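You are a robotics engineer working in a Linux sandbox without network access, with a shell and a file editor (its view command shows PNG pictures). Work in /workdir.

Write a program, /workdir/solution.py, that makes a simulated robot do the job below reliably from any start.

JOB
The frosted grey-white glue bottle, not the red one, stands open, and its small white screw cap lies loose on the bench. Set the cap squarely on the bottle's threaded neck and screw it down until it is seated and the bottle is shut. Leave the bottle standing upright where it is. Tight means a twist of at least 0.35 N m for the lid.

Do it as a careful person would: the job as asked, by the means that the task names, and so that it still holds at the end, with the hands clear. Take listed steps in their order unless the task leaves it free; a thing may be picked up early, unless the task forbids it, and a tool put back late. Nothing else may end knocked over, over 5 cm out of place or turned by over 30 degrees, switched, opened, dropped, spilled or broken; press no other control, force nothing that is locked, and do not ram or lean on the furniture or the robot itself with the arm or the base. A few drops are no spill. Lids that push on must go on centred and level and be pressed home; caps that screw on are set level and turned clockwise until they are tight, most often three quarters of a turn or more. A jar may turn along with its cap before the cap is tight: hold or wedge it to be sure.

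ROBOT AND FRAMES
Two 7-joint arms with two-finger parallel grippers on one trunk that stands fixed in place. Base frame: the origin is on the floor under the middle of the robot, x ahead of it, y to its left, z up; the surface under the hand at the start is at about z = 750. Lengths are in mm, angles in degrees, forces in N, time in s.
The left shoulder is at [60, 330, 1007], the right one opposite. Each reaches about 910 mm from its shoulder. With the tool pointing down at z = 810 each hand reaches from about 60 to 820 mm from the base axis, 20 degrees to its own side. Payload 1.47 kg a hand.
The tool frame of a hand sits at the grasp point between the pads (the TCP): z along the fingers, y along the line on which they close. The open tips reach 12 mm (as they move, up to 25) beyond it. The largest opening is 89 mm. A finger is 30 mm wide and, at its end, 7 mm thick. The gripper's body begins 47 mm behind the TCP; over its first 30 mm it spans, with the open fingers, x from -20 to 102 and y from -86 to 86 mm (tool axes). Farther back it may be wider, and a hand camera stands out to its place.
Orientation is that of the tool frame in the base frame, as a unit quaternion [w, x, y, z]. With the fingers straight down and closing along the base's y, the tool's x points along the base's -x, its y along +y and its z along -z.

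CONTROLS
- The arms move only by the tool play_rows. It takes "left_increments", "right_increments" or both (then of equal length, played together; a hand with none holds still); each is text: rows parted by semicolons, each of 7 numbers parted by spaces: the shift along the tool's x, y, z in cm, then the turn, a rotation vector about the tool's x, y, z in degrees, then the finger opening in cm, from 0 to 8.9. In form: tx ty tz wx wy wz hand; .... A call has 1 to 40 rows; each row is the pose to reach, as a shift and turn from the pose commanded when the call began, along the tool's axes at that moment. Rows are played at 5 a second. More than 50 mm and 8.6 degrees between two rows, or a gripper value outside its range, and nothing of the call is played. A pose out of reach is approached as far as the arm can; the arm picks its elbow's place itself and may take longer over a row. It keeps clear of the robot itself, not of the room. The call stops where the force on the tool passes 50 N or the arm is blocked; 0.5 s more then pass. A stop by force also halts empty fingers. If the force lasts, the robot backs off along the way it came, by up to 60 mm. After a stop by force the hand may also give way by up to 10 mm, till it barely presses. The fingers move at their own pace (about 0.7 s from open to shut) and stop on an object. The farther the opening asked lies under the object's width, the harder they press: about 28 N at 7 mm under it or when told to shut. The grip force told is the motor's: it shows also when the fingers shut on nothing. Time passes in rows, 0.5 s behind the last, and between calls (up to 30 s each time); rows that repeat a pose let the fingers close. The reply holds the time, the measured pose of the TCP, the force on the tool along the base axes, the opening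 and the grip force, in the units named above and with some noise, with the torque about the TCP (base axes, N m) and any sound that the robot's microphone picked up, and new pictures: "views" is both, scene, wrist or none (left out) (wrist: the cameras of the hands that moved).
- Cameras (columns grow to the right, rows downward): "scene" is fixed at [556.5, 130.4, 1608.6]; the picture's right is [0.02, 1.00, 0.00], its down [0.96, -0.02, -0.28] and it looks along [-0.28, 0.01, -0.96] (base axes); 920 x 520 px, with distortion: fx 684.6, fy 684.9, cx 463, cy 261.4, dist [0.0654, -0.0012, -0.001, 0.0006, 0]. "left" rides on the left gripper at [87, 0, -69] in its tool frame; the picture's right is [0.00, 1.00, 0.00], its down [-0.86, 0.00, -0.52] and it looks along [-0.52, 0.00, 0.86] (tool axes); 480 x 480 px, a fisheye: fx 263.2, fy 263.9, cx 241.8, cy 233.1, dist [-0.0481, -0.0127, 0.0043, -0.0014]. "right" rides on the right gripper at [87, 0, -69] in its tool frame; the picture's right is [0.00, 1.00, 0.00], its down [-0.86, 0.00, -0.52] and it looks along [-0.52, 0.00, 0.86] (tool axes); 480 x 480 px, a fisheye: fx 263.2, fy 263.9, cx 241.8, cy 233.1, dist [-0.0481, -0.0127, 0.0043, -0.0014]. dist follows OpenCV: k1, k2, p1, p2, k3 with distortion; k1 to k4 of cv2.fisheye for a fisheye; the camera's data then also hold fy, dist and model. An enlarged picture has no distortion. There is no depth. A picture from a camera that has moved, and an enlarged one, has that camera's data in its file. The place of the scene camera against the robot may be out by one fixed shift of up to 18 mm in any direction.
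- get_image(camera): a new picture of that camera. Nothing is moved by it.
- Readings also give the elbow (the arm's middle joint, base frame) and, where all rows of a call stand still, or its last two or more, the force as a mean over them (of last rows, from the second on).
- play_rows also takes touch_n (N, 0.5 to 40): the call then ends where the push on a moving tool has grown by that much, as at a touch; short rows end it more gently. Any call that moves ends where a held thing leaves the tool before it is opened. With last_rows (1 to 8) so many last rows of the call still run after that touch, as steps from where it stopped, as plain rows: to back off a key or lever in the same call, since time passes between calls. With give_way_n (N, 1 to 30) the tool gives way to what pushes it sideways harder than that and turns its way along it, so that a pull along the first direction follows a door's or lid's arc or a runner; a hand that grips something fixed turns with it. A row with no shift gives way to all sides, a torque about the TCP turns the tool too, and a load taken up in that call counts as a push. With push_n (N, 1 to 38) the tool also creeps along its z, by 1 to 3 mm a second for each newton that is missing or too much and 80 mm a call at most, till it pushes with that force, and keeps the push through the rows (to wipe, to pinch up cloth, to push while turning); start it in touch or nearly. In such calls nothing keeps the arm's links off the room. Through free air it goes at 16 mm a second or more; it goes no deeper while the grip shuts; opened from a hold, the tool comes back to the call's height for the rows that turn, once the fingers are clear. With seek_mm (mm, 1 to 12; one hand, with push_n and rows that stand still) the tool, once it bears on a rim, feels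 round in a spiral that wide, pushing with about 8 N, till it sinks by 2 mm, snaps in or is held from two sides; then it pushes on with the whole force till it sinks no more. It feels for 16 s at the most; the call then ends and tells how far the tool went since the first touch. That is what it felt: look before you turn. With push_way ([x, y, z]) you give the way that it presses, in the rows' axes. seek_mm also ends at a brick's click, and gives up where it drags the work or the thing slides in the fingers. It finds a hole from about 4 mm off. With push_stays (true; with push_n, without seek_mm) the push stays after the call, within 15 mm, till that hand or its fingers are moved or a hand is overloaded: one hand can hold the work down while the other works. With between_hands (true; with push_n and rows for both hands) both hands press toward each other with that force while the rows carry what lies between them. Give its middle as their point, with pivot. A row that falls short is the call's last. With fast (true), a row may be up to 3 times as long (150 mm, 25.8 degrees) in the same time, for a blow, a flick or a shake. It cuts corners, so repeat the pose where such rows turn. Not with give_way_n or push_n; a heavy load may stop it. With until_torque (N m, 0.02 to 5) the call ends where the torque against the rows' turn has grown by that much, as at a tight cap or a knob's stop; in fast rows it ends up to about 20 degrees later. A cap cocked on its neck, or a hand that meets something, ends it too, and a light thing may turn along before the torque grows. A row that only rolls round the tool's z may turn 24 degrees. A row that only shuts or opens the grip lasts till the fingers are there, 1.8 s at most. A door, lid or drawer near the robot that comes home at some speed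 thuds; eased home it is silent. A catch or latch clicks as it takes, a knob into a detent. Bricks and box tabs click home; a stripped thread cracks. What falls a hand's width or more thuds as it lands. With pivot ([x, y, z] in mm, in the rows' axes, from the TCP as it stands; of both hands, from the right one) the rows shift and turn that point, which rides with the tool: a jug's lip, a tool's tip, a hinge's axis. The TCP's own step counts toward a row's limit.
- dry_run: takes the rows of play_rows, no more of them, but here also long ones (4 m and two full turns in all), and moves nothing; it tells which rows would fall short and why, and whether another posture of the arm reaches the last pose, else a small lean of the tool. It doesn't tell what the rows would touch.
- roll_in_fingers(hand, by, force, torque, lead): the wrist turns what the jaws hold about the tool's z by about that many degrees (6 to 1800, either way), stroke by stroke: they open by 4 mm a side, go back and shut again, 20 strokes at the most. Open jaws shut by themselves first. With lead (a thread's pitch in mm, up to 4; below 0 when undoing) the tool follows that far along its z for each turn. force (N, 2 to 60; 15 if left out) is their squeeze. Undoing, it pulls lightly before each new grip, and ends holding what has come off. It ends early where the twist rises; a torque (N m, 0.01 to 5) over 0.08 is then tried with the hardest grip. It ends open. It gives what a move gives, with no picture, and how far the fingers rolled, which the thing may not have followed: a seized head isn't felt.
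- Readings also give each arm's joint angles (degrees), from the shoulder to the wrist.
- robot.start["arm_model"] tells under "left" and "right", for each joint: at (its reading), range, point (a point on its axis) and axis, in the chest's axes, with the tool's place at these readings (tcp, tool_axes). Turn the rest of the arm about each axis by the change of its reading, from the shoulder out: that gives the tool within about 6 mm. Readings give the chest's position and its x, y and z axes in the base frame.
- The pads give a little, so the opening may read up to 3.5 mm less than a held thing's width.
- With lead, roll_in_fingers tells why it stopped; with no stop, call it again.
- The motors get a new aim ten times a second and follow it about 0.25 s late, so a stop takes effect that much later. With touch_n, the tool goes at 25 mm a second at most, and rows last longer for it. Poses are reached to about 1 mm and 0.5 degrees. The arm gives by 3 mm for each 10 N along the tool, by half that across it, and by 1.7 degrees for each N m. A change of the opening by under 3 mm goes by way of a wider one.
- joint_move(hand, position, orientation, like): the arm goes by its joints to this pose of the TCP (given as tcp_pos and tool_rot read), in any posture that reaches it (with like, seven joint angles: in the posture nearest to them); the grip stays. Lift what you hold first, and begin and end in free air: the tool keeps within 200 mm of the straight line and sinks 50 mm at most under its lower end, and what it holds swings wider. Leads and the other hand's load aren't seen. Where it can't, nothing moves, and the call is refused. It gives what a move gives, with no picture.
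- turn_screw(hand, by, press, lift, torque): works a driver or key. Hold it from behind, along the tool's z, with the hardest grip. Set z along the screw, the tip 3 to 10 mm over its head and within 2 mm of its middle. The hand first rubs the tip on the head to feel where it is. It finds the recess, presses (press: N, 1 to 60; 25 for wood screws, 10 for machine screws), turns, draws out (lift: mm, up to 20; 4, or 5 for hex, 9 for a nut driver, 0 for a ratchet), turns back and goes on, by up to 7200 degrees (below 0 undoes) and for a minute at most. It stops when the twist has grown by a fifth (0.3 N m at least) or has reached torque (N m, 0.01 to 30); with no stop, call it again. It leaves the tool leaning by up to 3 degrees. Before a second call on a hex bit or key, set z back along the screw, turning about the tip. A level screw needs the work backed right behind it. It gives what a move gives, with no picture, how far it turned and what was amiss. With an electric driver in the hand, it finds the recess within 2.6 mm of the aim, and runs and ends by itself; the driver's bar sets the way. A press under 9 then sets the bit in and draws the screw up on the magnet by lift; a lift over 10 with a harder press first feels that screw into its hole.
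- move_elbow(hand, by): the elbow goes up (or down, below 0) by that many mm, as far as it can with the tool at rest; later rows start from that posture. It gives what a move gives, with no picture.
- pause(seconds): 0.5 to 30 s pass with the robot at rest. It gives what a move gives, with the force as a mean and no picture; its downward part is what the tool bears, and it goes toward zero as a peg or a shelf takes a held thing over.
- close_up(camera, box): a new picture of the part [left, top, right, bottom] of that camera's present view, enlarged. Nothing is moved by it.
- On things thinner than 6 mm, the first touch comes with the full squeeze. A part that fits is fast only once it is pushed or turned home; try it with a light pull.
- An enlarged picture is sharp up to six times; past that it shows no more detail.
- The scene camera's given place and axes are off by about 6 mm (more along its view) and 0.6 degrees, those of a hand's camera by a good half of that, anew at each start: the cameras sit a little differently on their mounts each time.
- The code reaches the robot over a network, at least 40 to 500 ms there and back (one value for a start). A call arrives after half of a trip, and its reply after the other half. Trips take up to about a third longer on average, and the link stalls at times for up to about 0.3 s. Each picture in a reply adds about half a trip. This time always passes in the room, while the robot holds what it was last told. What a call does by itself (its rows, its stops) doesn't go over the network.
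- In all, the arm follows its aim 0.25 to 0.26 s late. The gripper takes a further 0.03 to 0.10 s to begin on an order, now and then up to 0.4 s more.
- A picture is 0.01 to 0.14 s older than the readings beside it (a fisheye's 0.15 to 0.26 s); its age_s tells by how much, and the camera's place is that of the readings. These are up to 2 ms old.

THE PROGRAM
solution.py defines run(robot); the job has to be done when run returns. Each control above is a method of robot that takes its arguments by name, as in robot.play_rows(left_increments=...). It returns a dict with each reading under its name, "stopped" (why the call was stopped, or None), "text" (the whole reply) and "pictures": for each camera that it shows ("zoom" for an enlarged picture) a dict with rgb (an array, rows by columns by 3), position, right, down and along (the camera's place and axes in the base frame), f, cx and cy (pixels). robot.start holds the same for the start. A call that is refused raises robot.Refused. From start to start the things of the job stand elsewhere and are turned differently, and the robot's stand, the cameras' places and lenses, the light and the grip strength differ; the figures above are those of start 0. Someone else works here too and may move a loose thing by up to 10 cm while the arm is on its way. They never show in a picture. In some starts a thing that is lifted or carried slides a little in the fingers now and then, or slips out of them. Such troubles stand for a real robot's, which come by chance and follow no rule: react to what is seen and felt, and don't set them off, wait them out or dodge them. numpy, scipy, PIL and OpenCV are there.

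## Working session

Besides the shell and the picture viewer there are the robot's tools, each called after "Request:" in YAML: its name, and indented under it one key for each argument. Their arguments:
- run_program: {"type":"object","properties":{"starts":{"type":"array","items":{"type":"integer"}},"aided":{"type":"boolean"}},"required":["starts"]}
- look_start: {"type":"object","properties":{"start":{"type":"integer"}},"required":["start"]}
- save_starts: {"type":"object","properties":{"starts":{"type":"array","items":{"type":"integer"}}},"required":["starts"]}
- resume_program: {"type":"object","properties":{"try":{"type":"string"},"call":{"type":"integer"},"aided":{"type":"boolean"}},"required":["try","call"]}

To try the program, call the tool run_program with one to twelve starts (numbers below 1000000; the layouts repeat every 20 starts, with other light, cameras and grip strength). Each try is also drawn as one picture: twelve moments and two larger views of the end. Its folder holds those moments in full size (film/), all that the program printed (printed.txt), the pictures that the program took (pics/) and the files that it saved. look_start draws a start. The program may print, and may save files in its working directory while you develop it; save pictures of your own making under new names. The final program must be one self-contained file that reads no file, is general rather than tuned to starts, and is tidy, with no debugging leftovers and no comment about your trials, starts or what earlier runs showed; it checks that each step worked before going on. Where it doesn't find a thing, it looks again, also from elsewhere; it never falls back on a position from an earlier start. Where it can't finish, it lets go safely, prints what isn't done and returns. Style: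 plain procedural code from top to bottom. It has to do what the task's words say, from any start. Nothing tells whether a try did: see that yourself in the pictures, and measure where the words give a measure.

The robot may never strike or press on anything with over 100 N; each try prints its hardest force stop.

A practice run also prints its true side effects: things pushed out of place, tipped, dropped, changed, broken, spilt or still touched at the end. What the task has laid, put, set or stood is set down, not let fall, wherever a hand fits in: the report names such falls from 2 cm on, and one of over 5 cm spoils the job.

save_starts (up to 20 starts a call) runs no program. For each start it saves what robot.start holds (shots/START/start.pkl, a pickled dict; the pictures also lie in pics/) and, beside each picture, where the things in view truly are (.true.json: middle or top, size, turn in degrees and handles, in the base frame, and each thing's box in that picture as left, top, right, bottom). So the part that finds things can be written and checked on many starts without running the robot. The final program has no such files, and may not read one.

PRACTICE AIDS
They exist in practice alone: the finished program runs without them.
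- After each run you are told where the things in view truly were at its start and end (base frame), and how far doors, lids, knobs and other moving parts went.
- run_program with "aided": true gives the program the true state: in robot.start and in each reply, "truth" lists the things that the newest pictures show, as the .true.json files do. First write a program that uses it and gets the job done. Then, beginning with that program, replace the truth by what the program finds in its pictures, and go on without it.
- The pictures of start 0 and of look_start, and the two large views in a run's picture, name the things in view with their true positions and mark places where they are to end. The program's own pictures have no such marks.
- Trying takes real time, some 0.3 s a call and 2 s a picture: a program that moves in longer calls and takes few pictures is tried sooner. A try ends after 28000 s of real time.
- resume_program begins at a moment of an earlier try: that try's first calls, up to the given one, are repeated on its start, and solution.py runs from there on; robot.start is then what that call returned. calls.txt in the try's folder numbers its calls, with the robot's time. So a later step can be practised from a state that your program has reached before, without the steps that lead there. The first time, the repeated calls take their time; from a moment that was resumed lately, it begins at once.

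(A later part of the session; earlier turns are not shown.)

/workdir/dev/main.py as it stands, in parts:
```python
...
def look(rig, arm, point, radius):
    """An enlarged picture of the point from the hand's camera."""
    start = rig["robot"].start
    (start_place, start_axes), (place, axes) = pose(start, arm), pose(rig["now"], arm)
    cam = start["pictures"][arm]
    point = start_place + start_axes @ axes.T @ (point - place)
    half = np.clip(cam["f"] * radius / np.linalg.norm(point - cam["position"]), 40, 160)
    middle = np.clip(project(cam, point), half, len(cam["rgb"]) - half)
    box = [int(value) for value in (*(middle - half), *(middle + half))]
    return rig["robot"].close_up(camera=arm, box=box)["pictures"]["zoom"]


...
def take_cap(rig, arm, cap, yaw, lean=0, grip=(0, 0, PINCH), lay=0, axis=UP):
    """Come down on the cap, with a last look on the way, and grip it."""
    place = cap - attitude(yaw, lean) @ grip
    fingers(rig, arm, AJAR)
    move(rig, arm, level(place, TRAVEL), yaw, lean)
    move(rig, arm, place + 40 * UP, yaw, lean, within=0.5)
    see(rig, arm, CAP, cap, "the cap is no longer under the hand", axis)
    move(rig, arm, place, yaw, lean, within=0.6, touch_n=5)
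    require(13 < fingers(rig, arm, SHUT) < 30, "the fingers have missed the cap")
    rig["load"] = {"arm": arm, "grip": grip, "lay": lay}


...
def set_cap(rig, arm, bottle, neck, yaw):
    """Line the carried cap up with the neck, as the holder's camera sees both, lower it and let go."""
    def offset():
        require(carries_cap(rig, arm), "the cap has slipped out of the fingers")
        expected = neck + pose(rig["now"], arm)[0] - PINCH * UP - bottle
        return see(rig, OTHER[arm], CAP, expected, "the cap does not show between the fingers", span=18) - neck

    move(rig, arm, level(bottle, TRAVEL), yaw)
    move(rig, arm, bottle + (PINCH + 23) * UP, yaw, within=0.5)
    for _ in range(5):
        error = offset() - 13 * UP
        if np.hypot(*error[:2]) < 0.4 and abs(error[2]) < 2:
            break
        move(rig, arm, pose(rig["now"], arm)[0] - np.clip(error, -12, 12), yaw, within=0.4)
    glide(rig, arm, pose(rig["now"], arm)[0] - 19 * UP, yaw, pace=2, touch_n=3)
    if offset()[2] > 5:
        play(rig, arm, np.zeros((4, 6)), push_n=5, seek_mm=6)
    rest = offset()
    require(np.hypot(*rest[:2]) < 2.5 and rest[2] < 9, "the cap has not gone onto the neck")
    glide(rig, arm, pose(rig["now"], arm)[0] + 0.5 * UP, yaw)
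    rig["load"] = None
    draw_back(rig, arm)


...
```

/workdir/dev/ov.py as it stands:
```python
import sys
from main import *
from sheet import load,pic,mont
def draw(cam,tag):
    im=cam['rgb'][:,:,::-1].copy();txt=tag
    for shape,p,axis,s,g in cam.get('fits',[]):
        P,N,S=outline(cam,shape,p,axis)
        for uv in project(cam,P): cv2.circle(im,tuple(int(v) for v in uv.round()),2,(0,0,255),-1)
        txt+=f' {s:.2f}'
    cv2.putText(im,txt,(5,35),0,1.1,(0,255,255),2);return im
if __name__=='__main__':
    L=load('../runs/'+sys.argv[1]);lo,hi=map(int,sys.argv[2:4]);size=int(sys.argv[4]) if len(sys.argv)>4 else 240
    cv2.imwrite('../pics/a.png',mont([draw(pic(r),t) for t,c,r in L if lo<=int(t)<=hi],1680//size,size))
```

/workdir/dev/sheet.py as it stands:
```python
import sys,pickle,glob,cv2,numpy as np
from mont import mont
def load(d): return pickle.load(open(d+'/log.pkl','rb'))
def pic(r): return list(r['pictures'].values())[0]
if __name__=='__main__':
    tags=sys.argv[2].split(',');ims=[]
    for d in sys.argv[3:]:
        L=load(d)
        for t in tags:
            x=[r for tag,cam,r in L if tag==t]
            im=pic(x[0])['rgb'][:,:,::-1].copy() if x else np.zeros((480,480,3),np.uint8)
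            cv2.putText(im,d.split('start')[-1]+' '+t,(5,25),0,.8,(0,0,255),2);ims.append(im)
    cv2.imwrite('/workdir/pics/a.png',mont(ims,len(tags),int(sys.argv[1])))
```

Request:
run_program:
  starts: [3,8]
  aided: true

```text
start 3: the program ran to its end; ended at 173 s after 86 calls; force stops 0; side effects: none; picture: runs/011_start3/film.png
truly, at the start (base frame, mm): glue bottle middle [441.0, 48.0, 811.0], turned 145.0 degrees; lid middle [470.0, -120.0, 758.0], turned 90.0 degrees; lid middle [700.0, 100.0, 878.0], turned 46.0 degrees; bag of spare wheels middle [642.0, 232.0, 754.0]; dial middle [610.0, -560.0, 798.0], turned to 0.0 degrees (shut 0.0, open 355.0); frosted plastic cup middle [659.0, 333.0, 793.0], turned 90.0 degrees; glue remover bottle middle [700.0, 100.0, 816.0], turned 46.0 degrees; glue-stained reject hull middle [744.0, -84.0, 767.0], turned 152.0 degrees; curing timer middle [610.0, -560.0, 767.0], turned 100.0 degrees; domed cream lid middle [716.0, 241.0, 779.0], turned 90.0 degrees; hand cream pot middle [716.0, 241.0, 759.0], turned 90.0 degrees; hair tie middle [717.0, 244.0, 752.0]; tank hull middle [760.0, -45.0, 759.0], turned 151.0 degrees; masking tape middle [595.0, 470.0, 762.0], turned 90.0 degrees
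truly, at the end (base frame, mm): glue bottle middle [442.0, 48.0, 811.0], turned 144.0 degrees; lid middle [442.0, 48.0, 869.0], turned 154.0 degrees; lid middle [700.0, 100.0, 878.0], turned 46.0 degrees; glue remover bottle middle [700.0, 100.0, 816.0], turned 46.0 degrees; bag of spare wheels middle [642.0, 232.0, 754.0]; glue-stained reject hull middle [744.0, -84.0, 767.0], turned 152.0 degrees; domed cream lid middle [716.0, 241.0, 779.0], turned 90.0 degrees; tank hull middle [760.0, -45.0, 759.0], turned 151.0 degrees; hand cream pot middle [716.0, 241.0, 759.0], turned 90.0 degrees; hair tie middle [717.0, 244.0, 752.0]; frosted plastic cup middle [659.0, 333.0, 793.0], turned 90.0 degrees; taped toothpick middle [801.0, 139.0, 752.0], turned -173.0 degrees; wheel dish middle [793.0, 230.0, 757.0], turned 90.0 degrees; hatch cover middle [717.0, 332.0, 752.0], turned 90.0 degrees
truly, parts that move: dial turns from 0 (shut) to 355 (open) degrees: 0 at the start, 0 to 0 on the way, 0 at the end
seek 1 ['0.51']

start 8: the program ran to its end; ended at 215 s after 99 calls; force stops 0; side effects: none; picture: runs/011_start8/film.png
truly, at the start (base frame, mm): glue bottle middle [475.0, 172.0, 811.0], turned -53.0 degrees; lid middle [470.0, -70.0, 758.0], turned 90.0 degrees; frosted plastic cup middle [659.0, 383.0, 793.0], turned 90.0 degrees; lid middle [700.0, 150.0, 878.0], turned 46.0 degrees; bag of spare wheels middle [642.0, 282.0, 754.0]; masking tape middle [595.0, 520.0, 762.0], turned 90.0 degrees; glue-stained reject hull middle [743.0, -34.0, 767.0], turned 152.0 degrees; domed cream lid middle [716.0, 291.0, 779.0], turned 90.0 degrees; glue remover bottle middle [700.0, 150.0, 816.0], turned 46.0 degrees; hand cream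 pot middle [716.0, 291.0, 759.0], turned 90.0 degrees; hair tie middle [717.0, 294.0, 752.0]; tank hull middle [760.0, 5.0, 759.0], turned 151.0 degrees
truly, at the end (base frame, mm): glue bottle middle [475.0, 172.0, 811.0], turned -53.0 degrees; lid middle [475.0, 172.0, 869.0], turned 148.0 degrees; lid middle [700.0, 150.0, 878.0], turned 46.0 degrees; glue remover bottle middle [700.0, 150.0, 816.0], turned 46.0 degrees; bag of spare wheels middle [642.0, 282.0, 754.0]; domed cream lid middle [716.0, 291.0, 779.0], turned 90.0 degrees; frosted plastic cup middle [659.0, 383.0, 793.0], turned 90.0 degrees; hand cream pot middle [716.0, 291.0, 759.0], turned 90.0 degrees; hair tie middle [717.0, 294.0, 752.0]; glue-stained reject hull middle [743.0, -34.0, 767.0], turned 152.0 degrees; tank hull middle [760.0, 5.0, 759.0], turned 151.0 degrees; mud flap middle [738.0, 379.0, 754.0], turned -171.0 degrees; wheel dish middle [793.0, 280.0, 757.0], turned 90.0 degrees; mud flap middle [737.0, 380.0, 752.0], turned 122.0 degrees; mud flap middle [746.0, 371.0, 752.0], turned -138.0 degrees; mud flap middle [747.0, 372.0, 754.0], turned 10.0 degrees
truly, parts that move: dial turns from 0 (shut) to 355 (open) degrees: 0 at the start, 0 to 0 on the way, 0 at the end
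seek 0 ['0.56']
```

```bash
cd /workdir/dev; cut -c1-210 ../runs/011_start3/trace.txt; python3 ov.py 011_start3 0 200
```

```text
8 #5 find_bottle  -> [441.1, 44.1, 873.0] sc(0.81) true g[441, 48, 811]/0 l[470, -120, 758]/0
8 #6 find_cap  [441.1, 44.1, 873.0] -> ([472.5, -119.9, 758.0],[0.0, 0.0, 1.0]) sc(0.84) true g[441, 48, 811]/0 l[470, -120, 758]/0
32 #11 locate  left [441.1, 44.1, 873.0] -> [441.2, 48.3, 873.0] sc(0.71,0.74) true g[441, 48, 811]/0 l[470, -120, 758]/0
52 #16 inspect_cap  left [472.5, -119.9, 758.0] [0.0, 0.0, 1.0] [441.2, 48.3, 873.0] -> ([470.1, -119.9, 758.0],[-0.0, -0.0, -1.0]) sc(0.79,0.15,0.77,0.09) true g[441, 48, 811]/0 l[470, -120, 758]/0
52 #16 plan_pick  left [470.1, -119.9, 758.0] [-0.0, -0.0, -1.0] [441.2, 48.3, 873.0] -> (-47.65,0,(0,0,18.50),0) 
55 #17 fingers  left 46 -> 46.80 [472.2, -120.3, 950.7] F[0.5, 0.4, 0.4] Tz0.0,-0.01 ff0.0 q[48, 28, 0, 81, 0, 69, 57]
63 #22 see  left [470.1, -119.9, 758.0] [-0.0, -0.0, -1.0] -> [468.5, -121.4, 760.7] sc(0.65) true g[441, 48, 811]/0 l[470, -120, 758]/0
66 #23 glide  left [470.1, -119.9, 776.5] -47.65 0 -> None [469.4, -120.0, 776.8] F[0.1, -0.2, -0.2] Tz-0.02,0.03 ff0.1 q[43, 39, 5, 92, -5, 47, 3]
68 #24 glide  left [470.1, -119.9, 776.5] -47.65 0 -> None [470.2, -119.6, 777.3] F[0.5, 0.3, 0.4] Tz0.01,-0.01 ff0.1 q[43, 40, 5, 92, -4, 48, 2]
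69 #25 glide  left [470.1, -119.9, 776.5] -47.65 0 -> None [470.2, -119.3, 776.6] F[-0.4, 0.5, -0.2] Tz-0.01,-0.02 ff0.1 q[43, 39, 5, 93, -4, 47, 2]
70 #26 fingers  left 0 -> 27.90 [470.2, -119.3, 776.5] F[0.2, -0.4, -0.1] Tz-0.03,-0.03 ff27.3 q[43, 39, 5, 93, -4, 47, 2]
73 #27 plan_hold  right [441.2, 48.3, 873.0] -> (99.78,[68.5, 44.0, -84.2, 125.8, 100.3, 130.0, -138.4]) 
78 #29 fingers  right 89 -> 88.90 [300.0, -360.1, 1080.1] F[0.2, 0.2, 0.5] Tz-0.02,-0.02 ff0.0 q[27, -51, -20, 135, -15, 93, -136]
81 #31 see  right [441.2, 48.3, 873.0] -> [442.6, 47.3, 873.7] sc(0.72) true g[441, 48, 811]/0 l[418, 177, 933]/0
86 #34 see  right [441.2, 48.3, 873.0] -> [442.8, 48.2, 873.4] sc(0.62) true g[441, 48, 811]/0 l[418, 177, 933]/0
91 #38 see  right [441.2, 48.3, 873.0] -> [442.7, 46.7, 873.3] sc(0.71) true g[441, 48, 811]/0 l[418, 177, 933]/0
97 #42 fingers  right 0 -> 52.50 [442.5, 41.8, 812.3] F[-0.5, -0.4, -0.3] Tz0.0,-0.02 ff28.1 q[66, 54, -51, 123, 120, 112, -149]
97 #43 see  right [441.2, 48.3, 873.0] -> [443.9, 47.0, 873.4] sc(0.71) true g[441, 48, 812]/0 l[418, 177, 933]/0
103 #47 see  right [444.2, 46.7, 896.2] -> [442.3, 45.2, 897.3] sc(0.48) true g[441, 48, 812]/0 l[441, 48, 896]/0
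106 #50 see  right [446.1, 48.4, 885.4] -> [445.8, 49.3, 885.4] sc(0.54) true g[441, 48, 812]/0 l[443, 50, 885]/0
111 #54 see  right [444.0, 45.7, 886.0] -> [443.7, 46.7, 886.3] sc(0.52) true g[441, 49, 812]/0 l[441, 47, 886]/0
113 #55 glide  left [441.3, 47.0, 885.1] 279.78 -> stopped in row 8 (left hand): the force on the tool changed by as much [442.1, 47.1, 899.0] F[-0.1, 0.5, 0.3] Tz-0.01,-0.01 ff27.9 q[30, 5, 6, 122, 0, 52, -42]
113 #56 see  right [444.8, 45.8, 880.9] -> [444.5, 46.7, 881.0] sc(0.53) true g[441, 49, 812]/0 l[442, 47, 881]/0
120 seek stopped in row 4 (left hand): it sank and bears again, or is held from two sides; the commanded pose is now the measured one [[-0.4, 2.4, -9.4]]
120 #58 see  right [444.4, 47.9, 871.8] -> [443.6, 49.3, 870.8] sc(0.54) true g[441, 49, 812]/0 l[442, 49, 872]/0
122 #60 fingers  left 46 -> 45.60 [441.8, 49.0, 890.4] F[0.5, -0.5, -0.3] Tz-0.01,0.0 ff0.1 q[30, 6, 6, 122, 0, 51, -43]
124 #62 see  right [443.9, 47.0, 875.4] -> [443.9, 48.0, 871.5] sc(0.65) true g[441, 49, 812]/0 l[442, 49, 872]/0
136 #66 locate  left [441.2, 49.4, 871.1] -> [441.9, 49.1, 871.1] sc(0.53,0.68) true g[442, 49, 812]/0 l[442, 49, 872]/0
138 #67 fingers  left 46 -> 45.60 [442.3, 49.2, 950.1] F[0.1, -0.1, 0.6] Tz0.02,-0.01 ff0.0 q[29, 1, 6, 117, 0, 60, 89]
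143 #70 see  left [441.9, 49.1, 871.6] [0.0, 0.0, 1.0] -> [444.3, 49.3, 873.7] sc(0.65) true g[441, 49, 812]/0 l[442, 49, 872]/0
146 #71 glide  left [441.9, 49.1, 890.1] 113.69 0 -> None [442.8, 48.8, 890.0] F[1.1, 1.1, -0.7] Tz-0.01,-0.01 ff0.0 q[30, 6, 6, 123, -1, 50, 150]
147 #72 glide  left [441.9, 49.1, 890.1] 113.69 0 -> None [441.9, 49.2, 889.3] F[0.0, 0.6, 0.0] Tz0.0,0.03 ff0.0 q[30, 6, 6, 122, -1, 51, 150]
148 #73 glide  left [441.9, 49.1, 890.1] 113.69 0 -> None [441.7, 48.4, 890.1] F[0.3, 0.2, -0.7] Tz0.0,0.01 ff0.1 q[30, 6, 6, 122, -1, 51, 150]
150 #74 fingers  left 0 -> 27.60 [442.0, 48.9, 890.3] F[-0.1, -0.3, -0.2] Tz0.01,0.01 ff27.9 q[30, 6, 6, 123, 0, 50, 150]
155 #75 roll  left 220 10 -> None [442.0, 49.4, 887.3] F[-1.9, 1.1, 4.4] Tz-0.03,-0.02 ff27.6 q[17, 6, 19, 123, -2, 50, -68]
158 #76 roll  left 76.90 2.50 -> stopped in row 13 (left hand): the torque grew by the amount asked; th [441.9, 49.4, 887.0] F[0.0, 0.8, 1.5] Tz-0.16,0.11 ff28.3 q[15, 6, 21, 123, -3, 50, -97]
160 #77 roll  left 3 3 -> None [442.3, 49.4, 887.0] F[0.1, -0.8, -0.3] Tz0.25,-0.27 ff28.5 q[15, 7, 21, 123, -3, 50, -99]
161 #78 roll  left 3 3 -> None [442.3, 49.4, 887.0] F[-0.4, -0.4, -0.4] Tz0.36,-0.35 ff27.7 q[15, 7, 21, 123, -3, 50, -102]
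162 #79 roll  left 3 3 -> None [442.4, 49.3, 886.9] F[-0.4, -1.2, 0.6] Tz0.43,-0.44 ff27.7 q[15, 7, 21, 123, -3, 50, -105]
163 #80 roll  left 3 3 -> None [442.4, 49.3, 886.9] F[1.0, -1.1, -0.1] Tz0.51,-0.5 ff27.6 q[14, 7, 22, 123, -3, 50, -108]
164 #81 fingers  left 46 -> 45.60 [442.3, 49.2, 886.8] F[0.3, 0.4, 0.3] Tz0.01,0.04 ff0.1 q[14, 7, 22, 123, -3, 50, -109]
166 #82 screw_cap  left [441.9, 49.1, 871.6] True -> 0.51 
166 #83 see  right [443.9, 47.0, 875.4] -> [443.7, 47.1, 868.6] sc(0.63) true g[442, 48, 812]/0 l[442, 49, 869]/0
168 #84 fingers  right 89 -> 88.90 [442.7, 41.7, 812.2] F[0.1, 0.2, 0.1] Tz0.0,0.0 ff0.1 q[66, 54, -51, 123, 120, 112, -149]
170 #85 glide  right [457.3, -47.1, 812.2] 99.31 82.41 -> None [456.9, -47.0, 811.8] F[-0.6, -0.5, 0.1] Tz0.04,0.01 ff0.1 q[57, 58, -55, 123, 111, 121, -154]
```

View /workdir/pics/a.png

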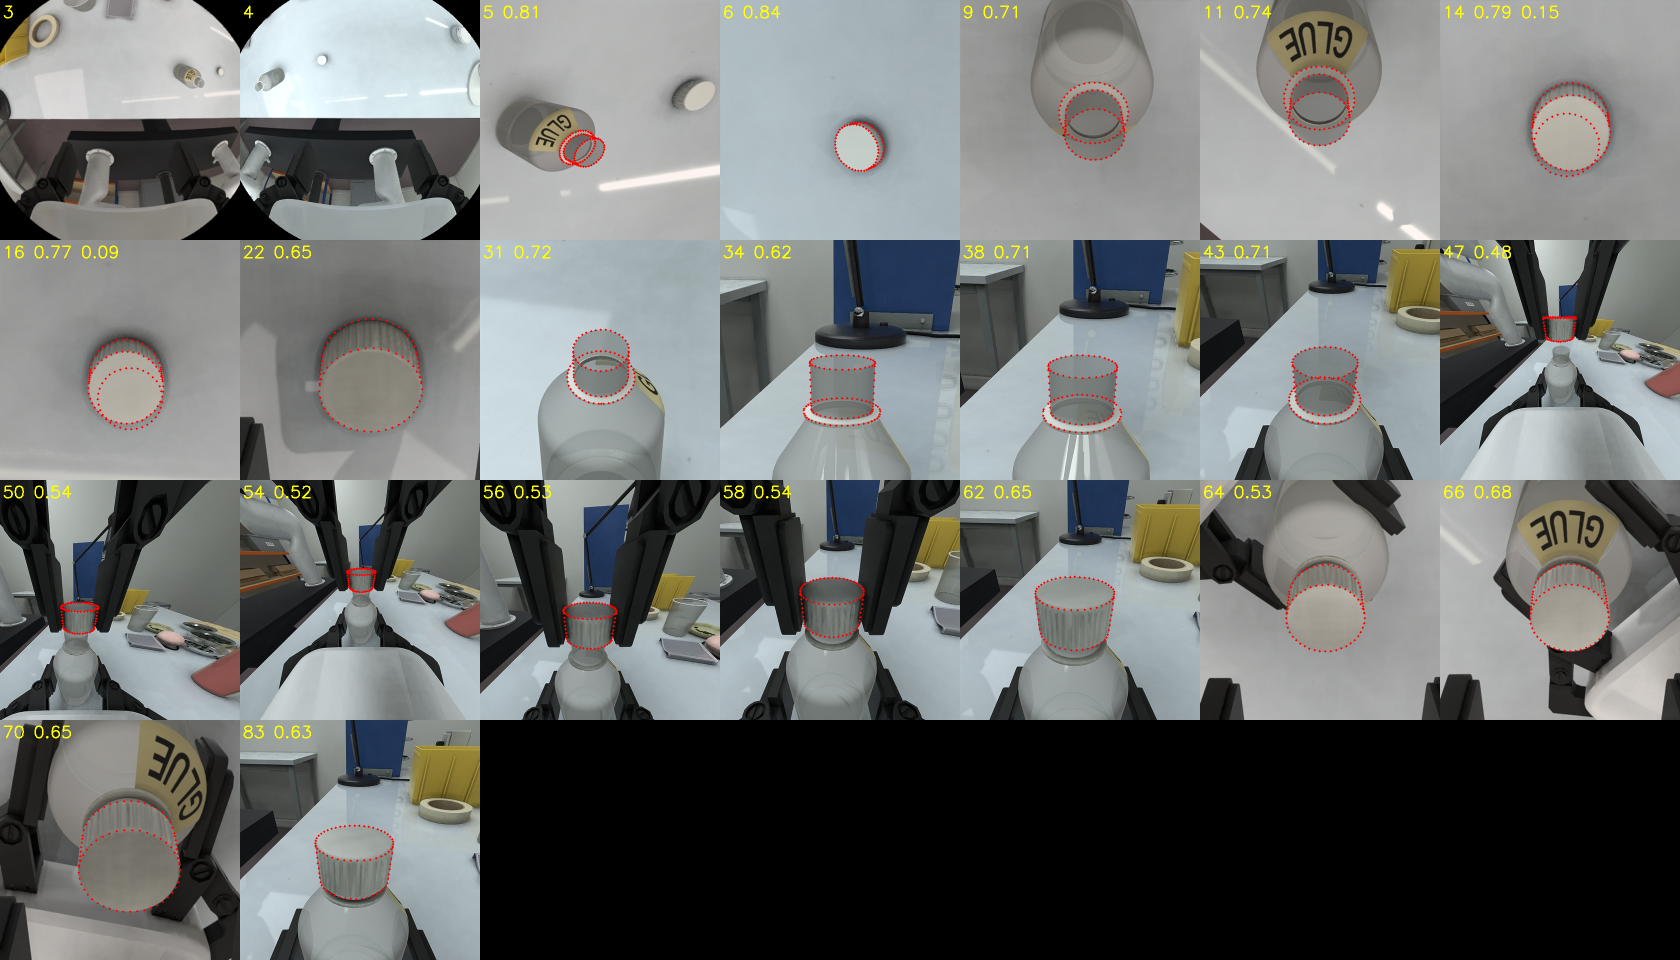

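```bash
cd /workdir/dev; grep -E '!!|seek|find_cap|inspect' ../runs/011_start8/trace.txt | cut -c1-200; python3 - <<'E'
s=open('main.py').read()
s=s.replace('40, 160)','40, 90)').replace('within=0.5','within=1').replace('within=0.6','within=1').replace('within=0.4','within=0.6')
s=s.replace('np.hypot(*rest[:2]) < 2.5','np.hypot(*rest[:2]) < 4').replace('np.hypot(*error[:2]) < 0.4','np.hypot(*error[:2]) < 0.6')
open('main.py','w').write(s)
E
cat main.py wrap.py > ../solution.py
```

```text
8 #6 find_cap  [473.8, 167.3, 873.0] -> ([469.4, -70.6, 758.0],[0.0, 0.0, 1.0]) sc(0.78) true g[475, 172, 811]/0 l[470, -70, 758]/0
58 #16 inspect_cap  left [469.4, -70.6, 758.0] [0.0, 0.0, 1.0] [475.0, 172.4, 873.0] -> ([470.0, -69.7, 758.0],[-0.0, -0.0, -1.0]) sc(0.75,0.17,0.76,0.12) true g[475, 172, 811]/0 l[470, -70, 758]/0
```

Request:
run_program:
  starts: [0,1,4,11,15,16,18,19]
  aided: true

```text
start 0: the program ran to its end; ended at 176 s after 82 calls; force stops 0; side effects: none; picture: runs/012_start0/film.png
truly, at the start (base frame, mm): glue bottle middle [493.0, 156.0, 811.0], turned -90.0 degrees; lid middle [470.0, -20.0, 758.0], turned 90.0 degrees; lid middle [700.0, 200.0, 878.0], turned 46.0 degrees
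truly, at the end (base frame, mm): glue bottle middle [493.0, 155.0, 811.0], turned -90.0 degrees; lid middle [493.0, 155.0, 869.0], turned 142.0 degrees; lid middle [700.0, 200.0, 878.0], turned 46.0 degrees; glue remover bottle middle [700.0, 200.0, 816.0], turned 46.0 degrees; bag of spare wheels middle [642.0, 332.0, 754.0]; glue-stained reject hull middle [743.0, 16.0, 767.0], turned 152.0 degrees; domed cream lid middle [716.0, 341.0, 779.0], turned 90.0 degrees; tank hull middle [760.0, 54.0, 759.0], turned 151.0 degrees; hand cream pot middle [716.0, 341.0, 759.0], turned 90.0 degrees; hair tie middle [717.0, 344.0, 752.0]; frosted plastic cup middle [659.0, 433.0, 793.0], turned 90.0 degrees; rolled tape stub middle [765.0, 345.0, 754.0], turned 93.0 degrees; taped toothpick middle [801.0, 238.0, 752.0], turned -173.0 degrees; wheel dish middle [793.0, 329.0, 757.0], turned 90.0 degrees; hatch cover middle [718.0, 431.0, 752.0], turned 90.0 degrees; mud flap middle [738.0, 429.0, 754.0], turned -171.0 degrees
truly, parts that move: dial turns from 0 (shut) to 355 (open) degrees: 0 at the start, 0 to 0 on the way, 0 at the end; drying fan vanes turns from 0 (shut) to 180 (open) degrees: 0 at the start, 0 to 0 on the way, 0 at the end; drying fan speed dial turns from 0 (shut) to 120 (open) degrees: 0 at the start, 0 to 0 on the way, 0 at the end
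seek 1 ['0.54']

start 1: the program ran to its end; ended at 189 s after 85 calls; force stops 0; side effects: none; picture: runs/012_start1/film.png
truly, at the start (base frame, mm): glue bottle middle [257.0, 219.0, 811.0], turned 43.0 degrees; lid middle [420.0, -20.0, 758.0], turned 90.0 degrees; masking tape middle [545.0, 570.0, 762.0], turned 90.0 degrees; lid middle [650.0, 200.0, 878.0], turned 46.0 degrees; frosted plastic cup middle [609.0, 433.0, 793.0], turned 90.0 degrees; glue remover bottle middle [650.0, 200.0, 816.0], turned 46.0 degrees; bag of spare wheels middle [592.0, 332.0, 754.0]; glue-stained reject hull middle [693.0, 16.0, 767.0], turned 152.0 degrees; reject bin middle [595.0, 720.0, 813.0], turned 90.0 degrees; tank hull middle [710.0, 54.0, 759.0], turned 151.0 degrees; domed cream lid middle [666.0, 341.0, 779.0], turned 90.0 degrees; hand cream pot middle [666.0, 341.0, 759.0], turned 90.0 degrees; taped flap dish middle [698.0, 443.0, 756.0], turned 90.0 degrees; hair tie middle [667.0, 344.0, 752.0]
truly, at the end (base frame, mm): glue bottle middle [257.0, 219.0, 811.0], turned 43.0 degrees; lid middle [257.0, 219.0, 869.0], turned -170.0 degrees; lid middle [650.0, 200.0, 878.0], turned 46.0 degrees; glue remover bottle middle [650.0, 200.0, 816.0], turned 46.0 degrees; bag of spare wheels middle [592.0, 332.0, 754.0]; glue-stained reject hull middle [693.0, 16.0, 767.0], turned 152.0 degrees; tank hull middle [710.0, 54.0, 759.0], turned 151.0 degrees; frosted plastic cup middle [609.0, 433.0, 793.0], turned 90.0 degrees; domed cream lid middle [666.0, 341.0, 779.0], turned 90.0 degrees
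truly, parts that move: dial turns from 0 (shut) to 355 (open) degrees: 0 at the start, 0 to 0 on the way, 0 at the end; drying fan vanes turns from 0 (shut) to 180 (open) degrees: 0 at the start, 0 to 0 on the way, 0 at the end; drying fan speed dial turns from 0 (shut) to 120 (open) degrees: 0 at the start, 0 to 0 on the way, 0 at the end
seek 0 ['0.52']

start 4: the program ran to its end; ended at 157 s after 74 calls; force stops 0; side effects: none; picture: runs/012_start4/film.png
truly, at the start (base frame, mm): glue bottle middle [314.0, 194.0, 811.0], turned -112.0 degrees; lid middle [420.0, -70.0, 758.0], turned 90.0 degrees; frosted plastic cup middle [609.0, 383.0, 793.0], turned 90.0 degrees; masking tape middle [545.0, 520.0, 762.0], turned 90.0 degrees; lid middle [650.0, 150.0, 878.0], turned 46.0 degrees; bag of spare wheels middle [592.0, 282.0, 754.0]; domed cream lid middle [666.0, 291.0, 779.0], turned 90.0 degrees; hand cream pot middle [666.0, 291.0, 759.0], turned 90.0 degrees; hair tie middle [667.0, 294.0, 752.0]; taped flap dish middle [698.0, 393.0, 756.0], turned 90.0 degrees; glue remover bottle middle [650.0, 150.0, 816.0], turned 46.0 degrees; reject bin middle [595.0, 670.0, 813.0], turned 90.0 degrees
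truly, at the end (base frame, mm): glue bottle middle [315.0, 195.0, 811.0], turned -112.0 degrees; lid middle [315.0, 195.0, 869.0], turned 176.0 degrees; lid middle [650.0, 150.0, 878.0], turned 46.0 degrees; glue remover bottle middle [650.0, 150.0, 816.0], turned 46.0 degrees; bag of spare wheels middle [592.0, 282.0, 754.0]; frosted plastic cup middle [609.0, 383.0, 793.0], turned 90.0 degrees; domed cream lid middle [666.0, 291.0, 779.0], turned 90.0 degrees; glue-stained reject hull middle [693.0, -34.0, 767.0], turned 152.0 degrees; hand cream pot middle [666.0, 291.0, 759.0], turned 90.0 degrees; tank hull middle [710.0, 4.0, 759.0], turned 151.0 degrees; hair tie middle [667.0, 294.0, 752.0]; masking tape middle [545.0, 520.0, 762.0], turned 90.0 degrees; hatch cover middle [668.0, 381.0, 752.0], turned 90.0 degrees
truly, parts that move: dial turns from 0 (shut) to 355 (open) degrees: 0 at the start, 0 to 0 on the way, 0 at the end; drying fan vanes turns from 0 (shut) to 180 (open) degrees: 0 at the start, 0 to 0 on the way, 0 at the end
seek 0 ['0.55']

start 11: the program ran to its end; ended at 164 s after 81 calls; force stops 0; side effects: none; picture: runs/012_start11/film.png
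truly, at the start (base frame, mm): glue bottle middle [336.0, 202.0, 811.0], turned -46.0 degrees; lid middle [650.0, 200.0, 878.0], turned 46.0 degrees; lid middle [420.0, -20.0, 758.0], turned 90.0 degrees; frosted plastic cup middle [609.0, 433.0, 793.0], turned 90.0 degrees; bag of spare wheels middle [592.0, 332.0, 754.0]; glue remover bottle middle [650.0, 200.0, 816.0], turned 46.0 degrees; domed cream lid middle [666.0, 341.0, 779.0], turned 90.0 degrees; hand cream pot middle [666.0, 341.0, 759.0], turned 90.0 degrees; hair tie middle [667.0, 344.0, 752.0]; masking tape middle [545.0, 570.0, 762.0], turned 90.0 degrees; taped flap dish middle [697.0, 444.0, 756.0], turned 90.0 degrees
truly, at the end (base frame, mm): glue bottle middle [337.0, 201.0, 811.0], turned -47.0 degrees; lid middle [337.0, 201.0, 869.0], turned 166.0 degrees; lid middle [650.0, 200.0, 878.0], turned 46.0 degrees; glue remover bottle middle [650.0, 200.0, 816.0], turned 46.0 degrees; bag of spare wheels middle [592.0, 332.0, 754.0]; glue-stained reject hull middle [693.0, 16.0, 767.0], turned 152.0 degrees; frosted plastic cup middle [609.0, 433.0, 793.0], turned 90.0 degrees; tank hull middle [710.0, 55.0, 759.0], turned 151.0 degrees; domed cream lid middle [666.0, 341.0, 779.0], turned 90.0 degrees; hand cream pot middle [666.0, 341.0, 759.0], turned 90.0 degrees; hair tie middle [667.0, 344.0, 752.0]; hatch cover middle [667.0, 432.0, 752.0], turned 90.0 degrees
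truly, parts that move: dial turns from 0 (shut) to 355 (open) degrees: 0 at the start, 0 to 0 on the way, 0 at the end; drying fan vanes turns from 0 (shut) to 180 (open) degrees: 0 at the start, 0 to 0 on the way, 0 at the end; drying fan speed dial turns from 0 (shut) to 120 (open) degrees: 0 at the start, 0 to 0 on the way, 0 at the end
seek 0 ['0.59']

start 15: the program ran to its end; ended at 163 s after 80 calls; force stops 0; side effects: none; picture: runs/012_start15/film.png
truly, at the start (base frame, mm): glue bottle middle [485.0, 96.0, 811.0], turned -141.0 degrees; lid middle [470.0, -70.0, 758.0], turned 90.0 degrees; lid middle [700.0, 150.0, 878.0], turned 46.0 degrees; bag of spare wheels middle [642.0, 282.0, 754.0]; frosted plastic cup middle [659.0, 383.0, 793.0], turned 90.0 degrees; glue remover bottle middle [700.0, 150.0, 816.0], turned 46.0 degrees
truly, at the end (base frame, mm): glue bottle middle [485.0, 96.0, 811.0], turned -142.0 degrees; lid middle [485.0, 96.0, 869.0], turned 149.0 degrees; lid middle [700.0, 150.0, 878.0], turned 46.0 degrees; glue remover bottle middle [700.0, 150.0, 816.0], turned 46.0 degrees; bag of spare wheels middle [642.0, 282.0, 754.0]; glue-stained reject hull middle [743.0, -34.0, 767.0], turned 152.0 degrees; tank hull middle [760.0, 5.0, 759.0], turned 151.0 degrees; domed cream lid middle [716.0, 291.0, 779.0], turned 90.0 degrees; hand cream pot middle [716.0, 291.0, 759.0], turned 90.0 degrees; hair tie middle [717.0, 294.0, 752.0]; frosted plastic cup middle [659.0, 383.0, 793.0], turned 90.0 degrees; taped toothpick middle [801.0, 189.0, 752.0], turned -173.0 degrees; wheel dish middle [793.0, 280.0, 757.0], turned 90.0 degrees; glue needle middle [870.0, 194.0, 788.0], turned 91.0 degrees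; hatch cover middle [717.0, 382.0, 752.0], turned 90.0 degrees; mud flap middle [738.0, 379.0, 754.0], turned -171.0 degrees
truly, parts that move: dial turns from 0 (shut) to 355 (open) degrees: 0 at the start, 0 to 0 on the way, 0 at the end
seek 0 ['0.56']

start 16: the program ran to its end; ended at 181 s after 90 calls; force stops 0; side effects: none; picture: runs/012_start16/film.png
truly, at the start (base frame, mm): glue bottle middle [430.0, 201.0, 811.0], turned 168.0 degrees; lid middle [520.0, -120.0, 758.0], turned 90.0 degrees; lid middle [750.0, 100.0, 878.0], turned 46.0 degrees; glue remover bottle middle [750.0, 100.0, 816.0], turned 46.0 degrees; glue-stained reject hull middle [794.0, -84.0, 767.0], turned 152.0 degrees; bag of spare wheels middle [692.0, 232.0, 754.0]; frosted plastic cup middle [709.0, 333.0, 793.0], turned 90.0 degrees
truly, at the end (base frame, mm): glue bottle middle [430.0, 202.0, 811.0], turned 168.0 degrees; lid middle [430.0, 202.0, 869.0], turned 149.0 degrees; lid middle [750.0, 100.0, 878.0], turned 46.0 degrees; bag of spare wheels middle [692.0, 232.0, 754.0]; frosted plastic cup middle [709.0, 333.0, 793.0], turned 90.0 degrees; glue remover bottle middle [750.0, 100.0, 816.0], turned 46.0 degrees; hair tie crimp middle [744.0, 245.0, 752.0], turned 87.0 degrees; domed cream lid middle [766.0, 241.0, 779.0], turned 90.0 degrees; hand cream pot middle [766.0, 241.0, 759.0], turned 90.0 degrees; masking tape middle [645.0, 470.0, 762.0], turned 90.0 degrees; hair tie middle [767.0, 244.0, 752.0]; rolled tape stub middle [815.0, 246.0, 754.0], turned 93.0 degrees; glue-stained reject hull middle [794.0, -84.0, 767.0], turned 152.0 degrees; taped flap dish middle [797.0, 344.0, 756.0], turned 90.0 degrees; spare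 wheel middle [827.0, 206.0, 753.0], turned 90.0 degrees; tank hull middle [810.0, -45.0, 759.0], turned 151.0 degrees
seek 0 ['0.56']

start 18: the program ran to its end; ended at 177 s after 84 calls; force stops 0; side effects: none; picture: runs/012_start18/film.png
truly, at the start (base frame, mm): glue bottle middle [472.0, 202.0, 811.0], turned -165.0 degrees; frosted plastic cup middle [659.0, 433.0, 793.0], turned 90.0 degrees; bag of spare wheels middle [642.0, 332.0, 754.0]; lid middle [470.0, -20.0, 758.0], turned 90.0 degrees; masking tape middle [595.0, 570.0, 762.0], turned 90.0 degrees; lid middle [700.0, 200.0, 878.0], turned 46.0 degrees; domed cream lid middle [716.0, 341.0, 779.0], turned 90.0 degrees; hand cream pot middle [716.0, 341.0, 759.0], turned 90.0 degrees; hair tie middle [717.0, 344.0, 752.0]; glue remover bottle middle [700.0, 200.0, 816.0], turned 46.0 degrees; taped flap dish middle [747.0, 444.0, 756.0], turned 90.0 degrees; wheel dish middle [793.0, 330.0, 757.0], turned 90.0 degrees; reject bin middle [645.0, 720.0, 813.0], turned 90.0 degrees
truly, at the end (base frame, mm): glue bottle middle [472.0, 202.0, 811.0], turned -165.0 degrees; lid middle [472.0, 202.0, 869.0], turned 146.0 degrees; lid middle [700.0, 200.0, 878.0], turned 46.0 degrees; glue remover bottle middle [700.0, 200.0, 816.0], turned 46.0 degrees; bag of spare wheels middle [642.0, 332.0, 754.0]; domed cream lid middle [716.0, 341.0, 779.0], turned 90.0 degrees; frosted plastic cup middle [659.0, 433.0, 793.0], turned 90.0 degrees; hand cream pot middle [716.0, 341.0, 759.0], turned 90.0 degrees; hair tie middle [717.0, 344.0, 752.0]; glue-stained reject hull middle [743.0, 16.0, 767.0], turned 152.0 degrees; tank hull middle [760.0, 55.0, 759.0], turned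 151.0 degrees; rolled tape stub middle [765.0, 346.0, 754.0], turned 93.0 degrees; hatch cover middle [717.0, 432.0, 752.0], turned 90.0 degrees; wheel dish middle [793.0, 330.0, 757.0], turned 90.0 degrees; taped toothpick middle [801.0, 239.0, 752.0], turned -173.0 degrees; mud flap middle [738.0, 429.0, 754.0], turned -171.0 degrees
truly, parts that move: dial turns from 0 (shut) to 355 (open) degrees: 0 at the start, 0 to 0 on the way, 0 at the end; drying fan vanes turns from 0 (shut) to 180 (open) degrees: 0 at the start, 0 to 0 on the way, 0 at the end; drying fan speed dial turns from 0 (shut) to 120 (open) degrees: 0 at the start, 0 to 0 on the way, 0 at the end
seek 0 ['0.57']

start 19: the program ran to its end; ended at 167 s after 79 calls; force stops 0; side effects: none; picture: runs/012_start19/film.png
truly, at the start (base frame, mm): glue bottle middle [263.0, 72.0, 811.0], turned 170.0 degrees; lid middle [420.0, -70.0, 758.0], turned 90.0 degrees; lid middle [650.0, 150.0, 878.0], turned 46.0 degrees; glue remover bottle middle [650.0, 150.0, 816.0], turned 46.0 degrees; bag of spare wheels middle [592.0, 282.0, 754.0]; glue-stained reject hull middle [693.0, -34.0, 767.0], turned 152.0 degrees; frosted plastic cup middle [609.0, 383.0, 793.0], turned 90.0 degrees; domed cream lid middle [666.0, 291.0, 779.0], turned 90.0 degrees; hand cream pot middle [666.0, 291.0, 759.0], turned 90.0 degrees; tank hull middle [710.0, 4.0, 759.0], turned 151.0 degrees; hair tie middle [667.0, 294.0, 752.0]; masking tape middle [545.0, 520.0, 762.0], turned 90.0 degrees; wheel dish middle [743.0, 279.0, 757.0], turned 90.0 degrees; taped flap dish middle [698.0, 393.0, 756.0], turned 90.0 degrees; spare wheel middle [751.0, 232.0, 751.0], turned 90.0 degrees
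truly, at the end (base frame, mm): glue bottle middle [262.0, 71.0, 811.0], turned 171.0 degrees; lid middle [262.0, 71.0, 869.0], turned 179.0 degrees; lid middle [650.0, 150.0, 878.0], turned 46.0 degrees; glue remover bottle middle [650.0, 150.0, 816.0], turned 46.0 degrees; glue-stained reject hull middle [693.0, -34.0, 767.0], turned 152.0 degrees; bag of spare wheels middle [592.0, 282.0, 754.0]; tank hull middle [710.0, 4.0, 759.0], turned 151.0 degrees
truly, parts that move: dial turns from 0 (shut) to 355 (open) degrees: 0 at the start, 0 to 0 on the way, 0 at the end; drying fan vanes turns from 0 (shut) to 180 (open) degrees: 0 at the start, 0 to 0 on the way, 0 at the end
seek 0 ['0.54']
```

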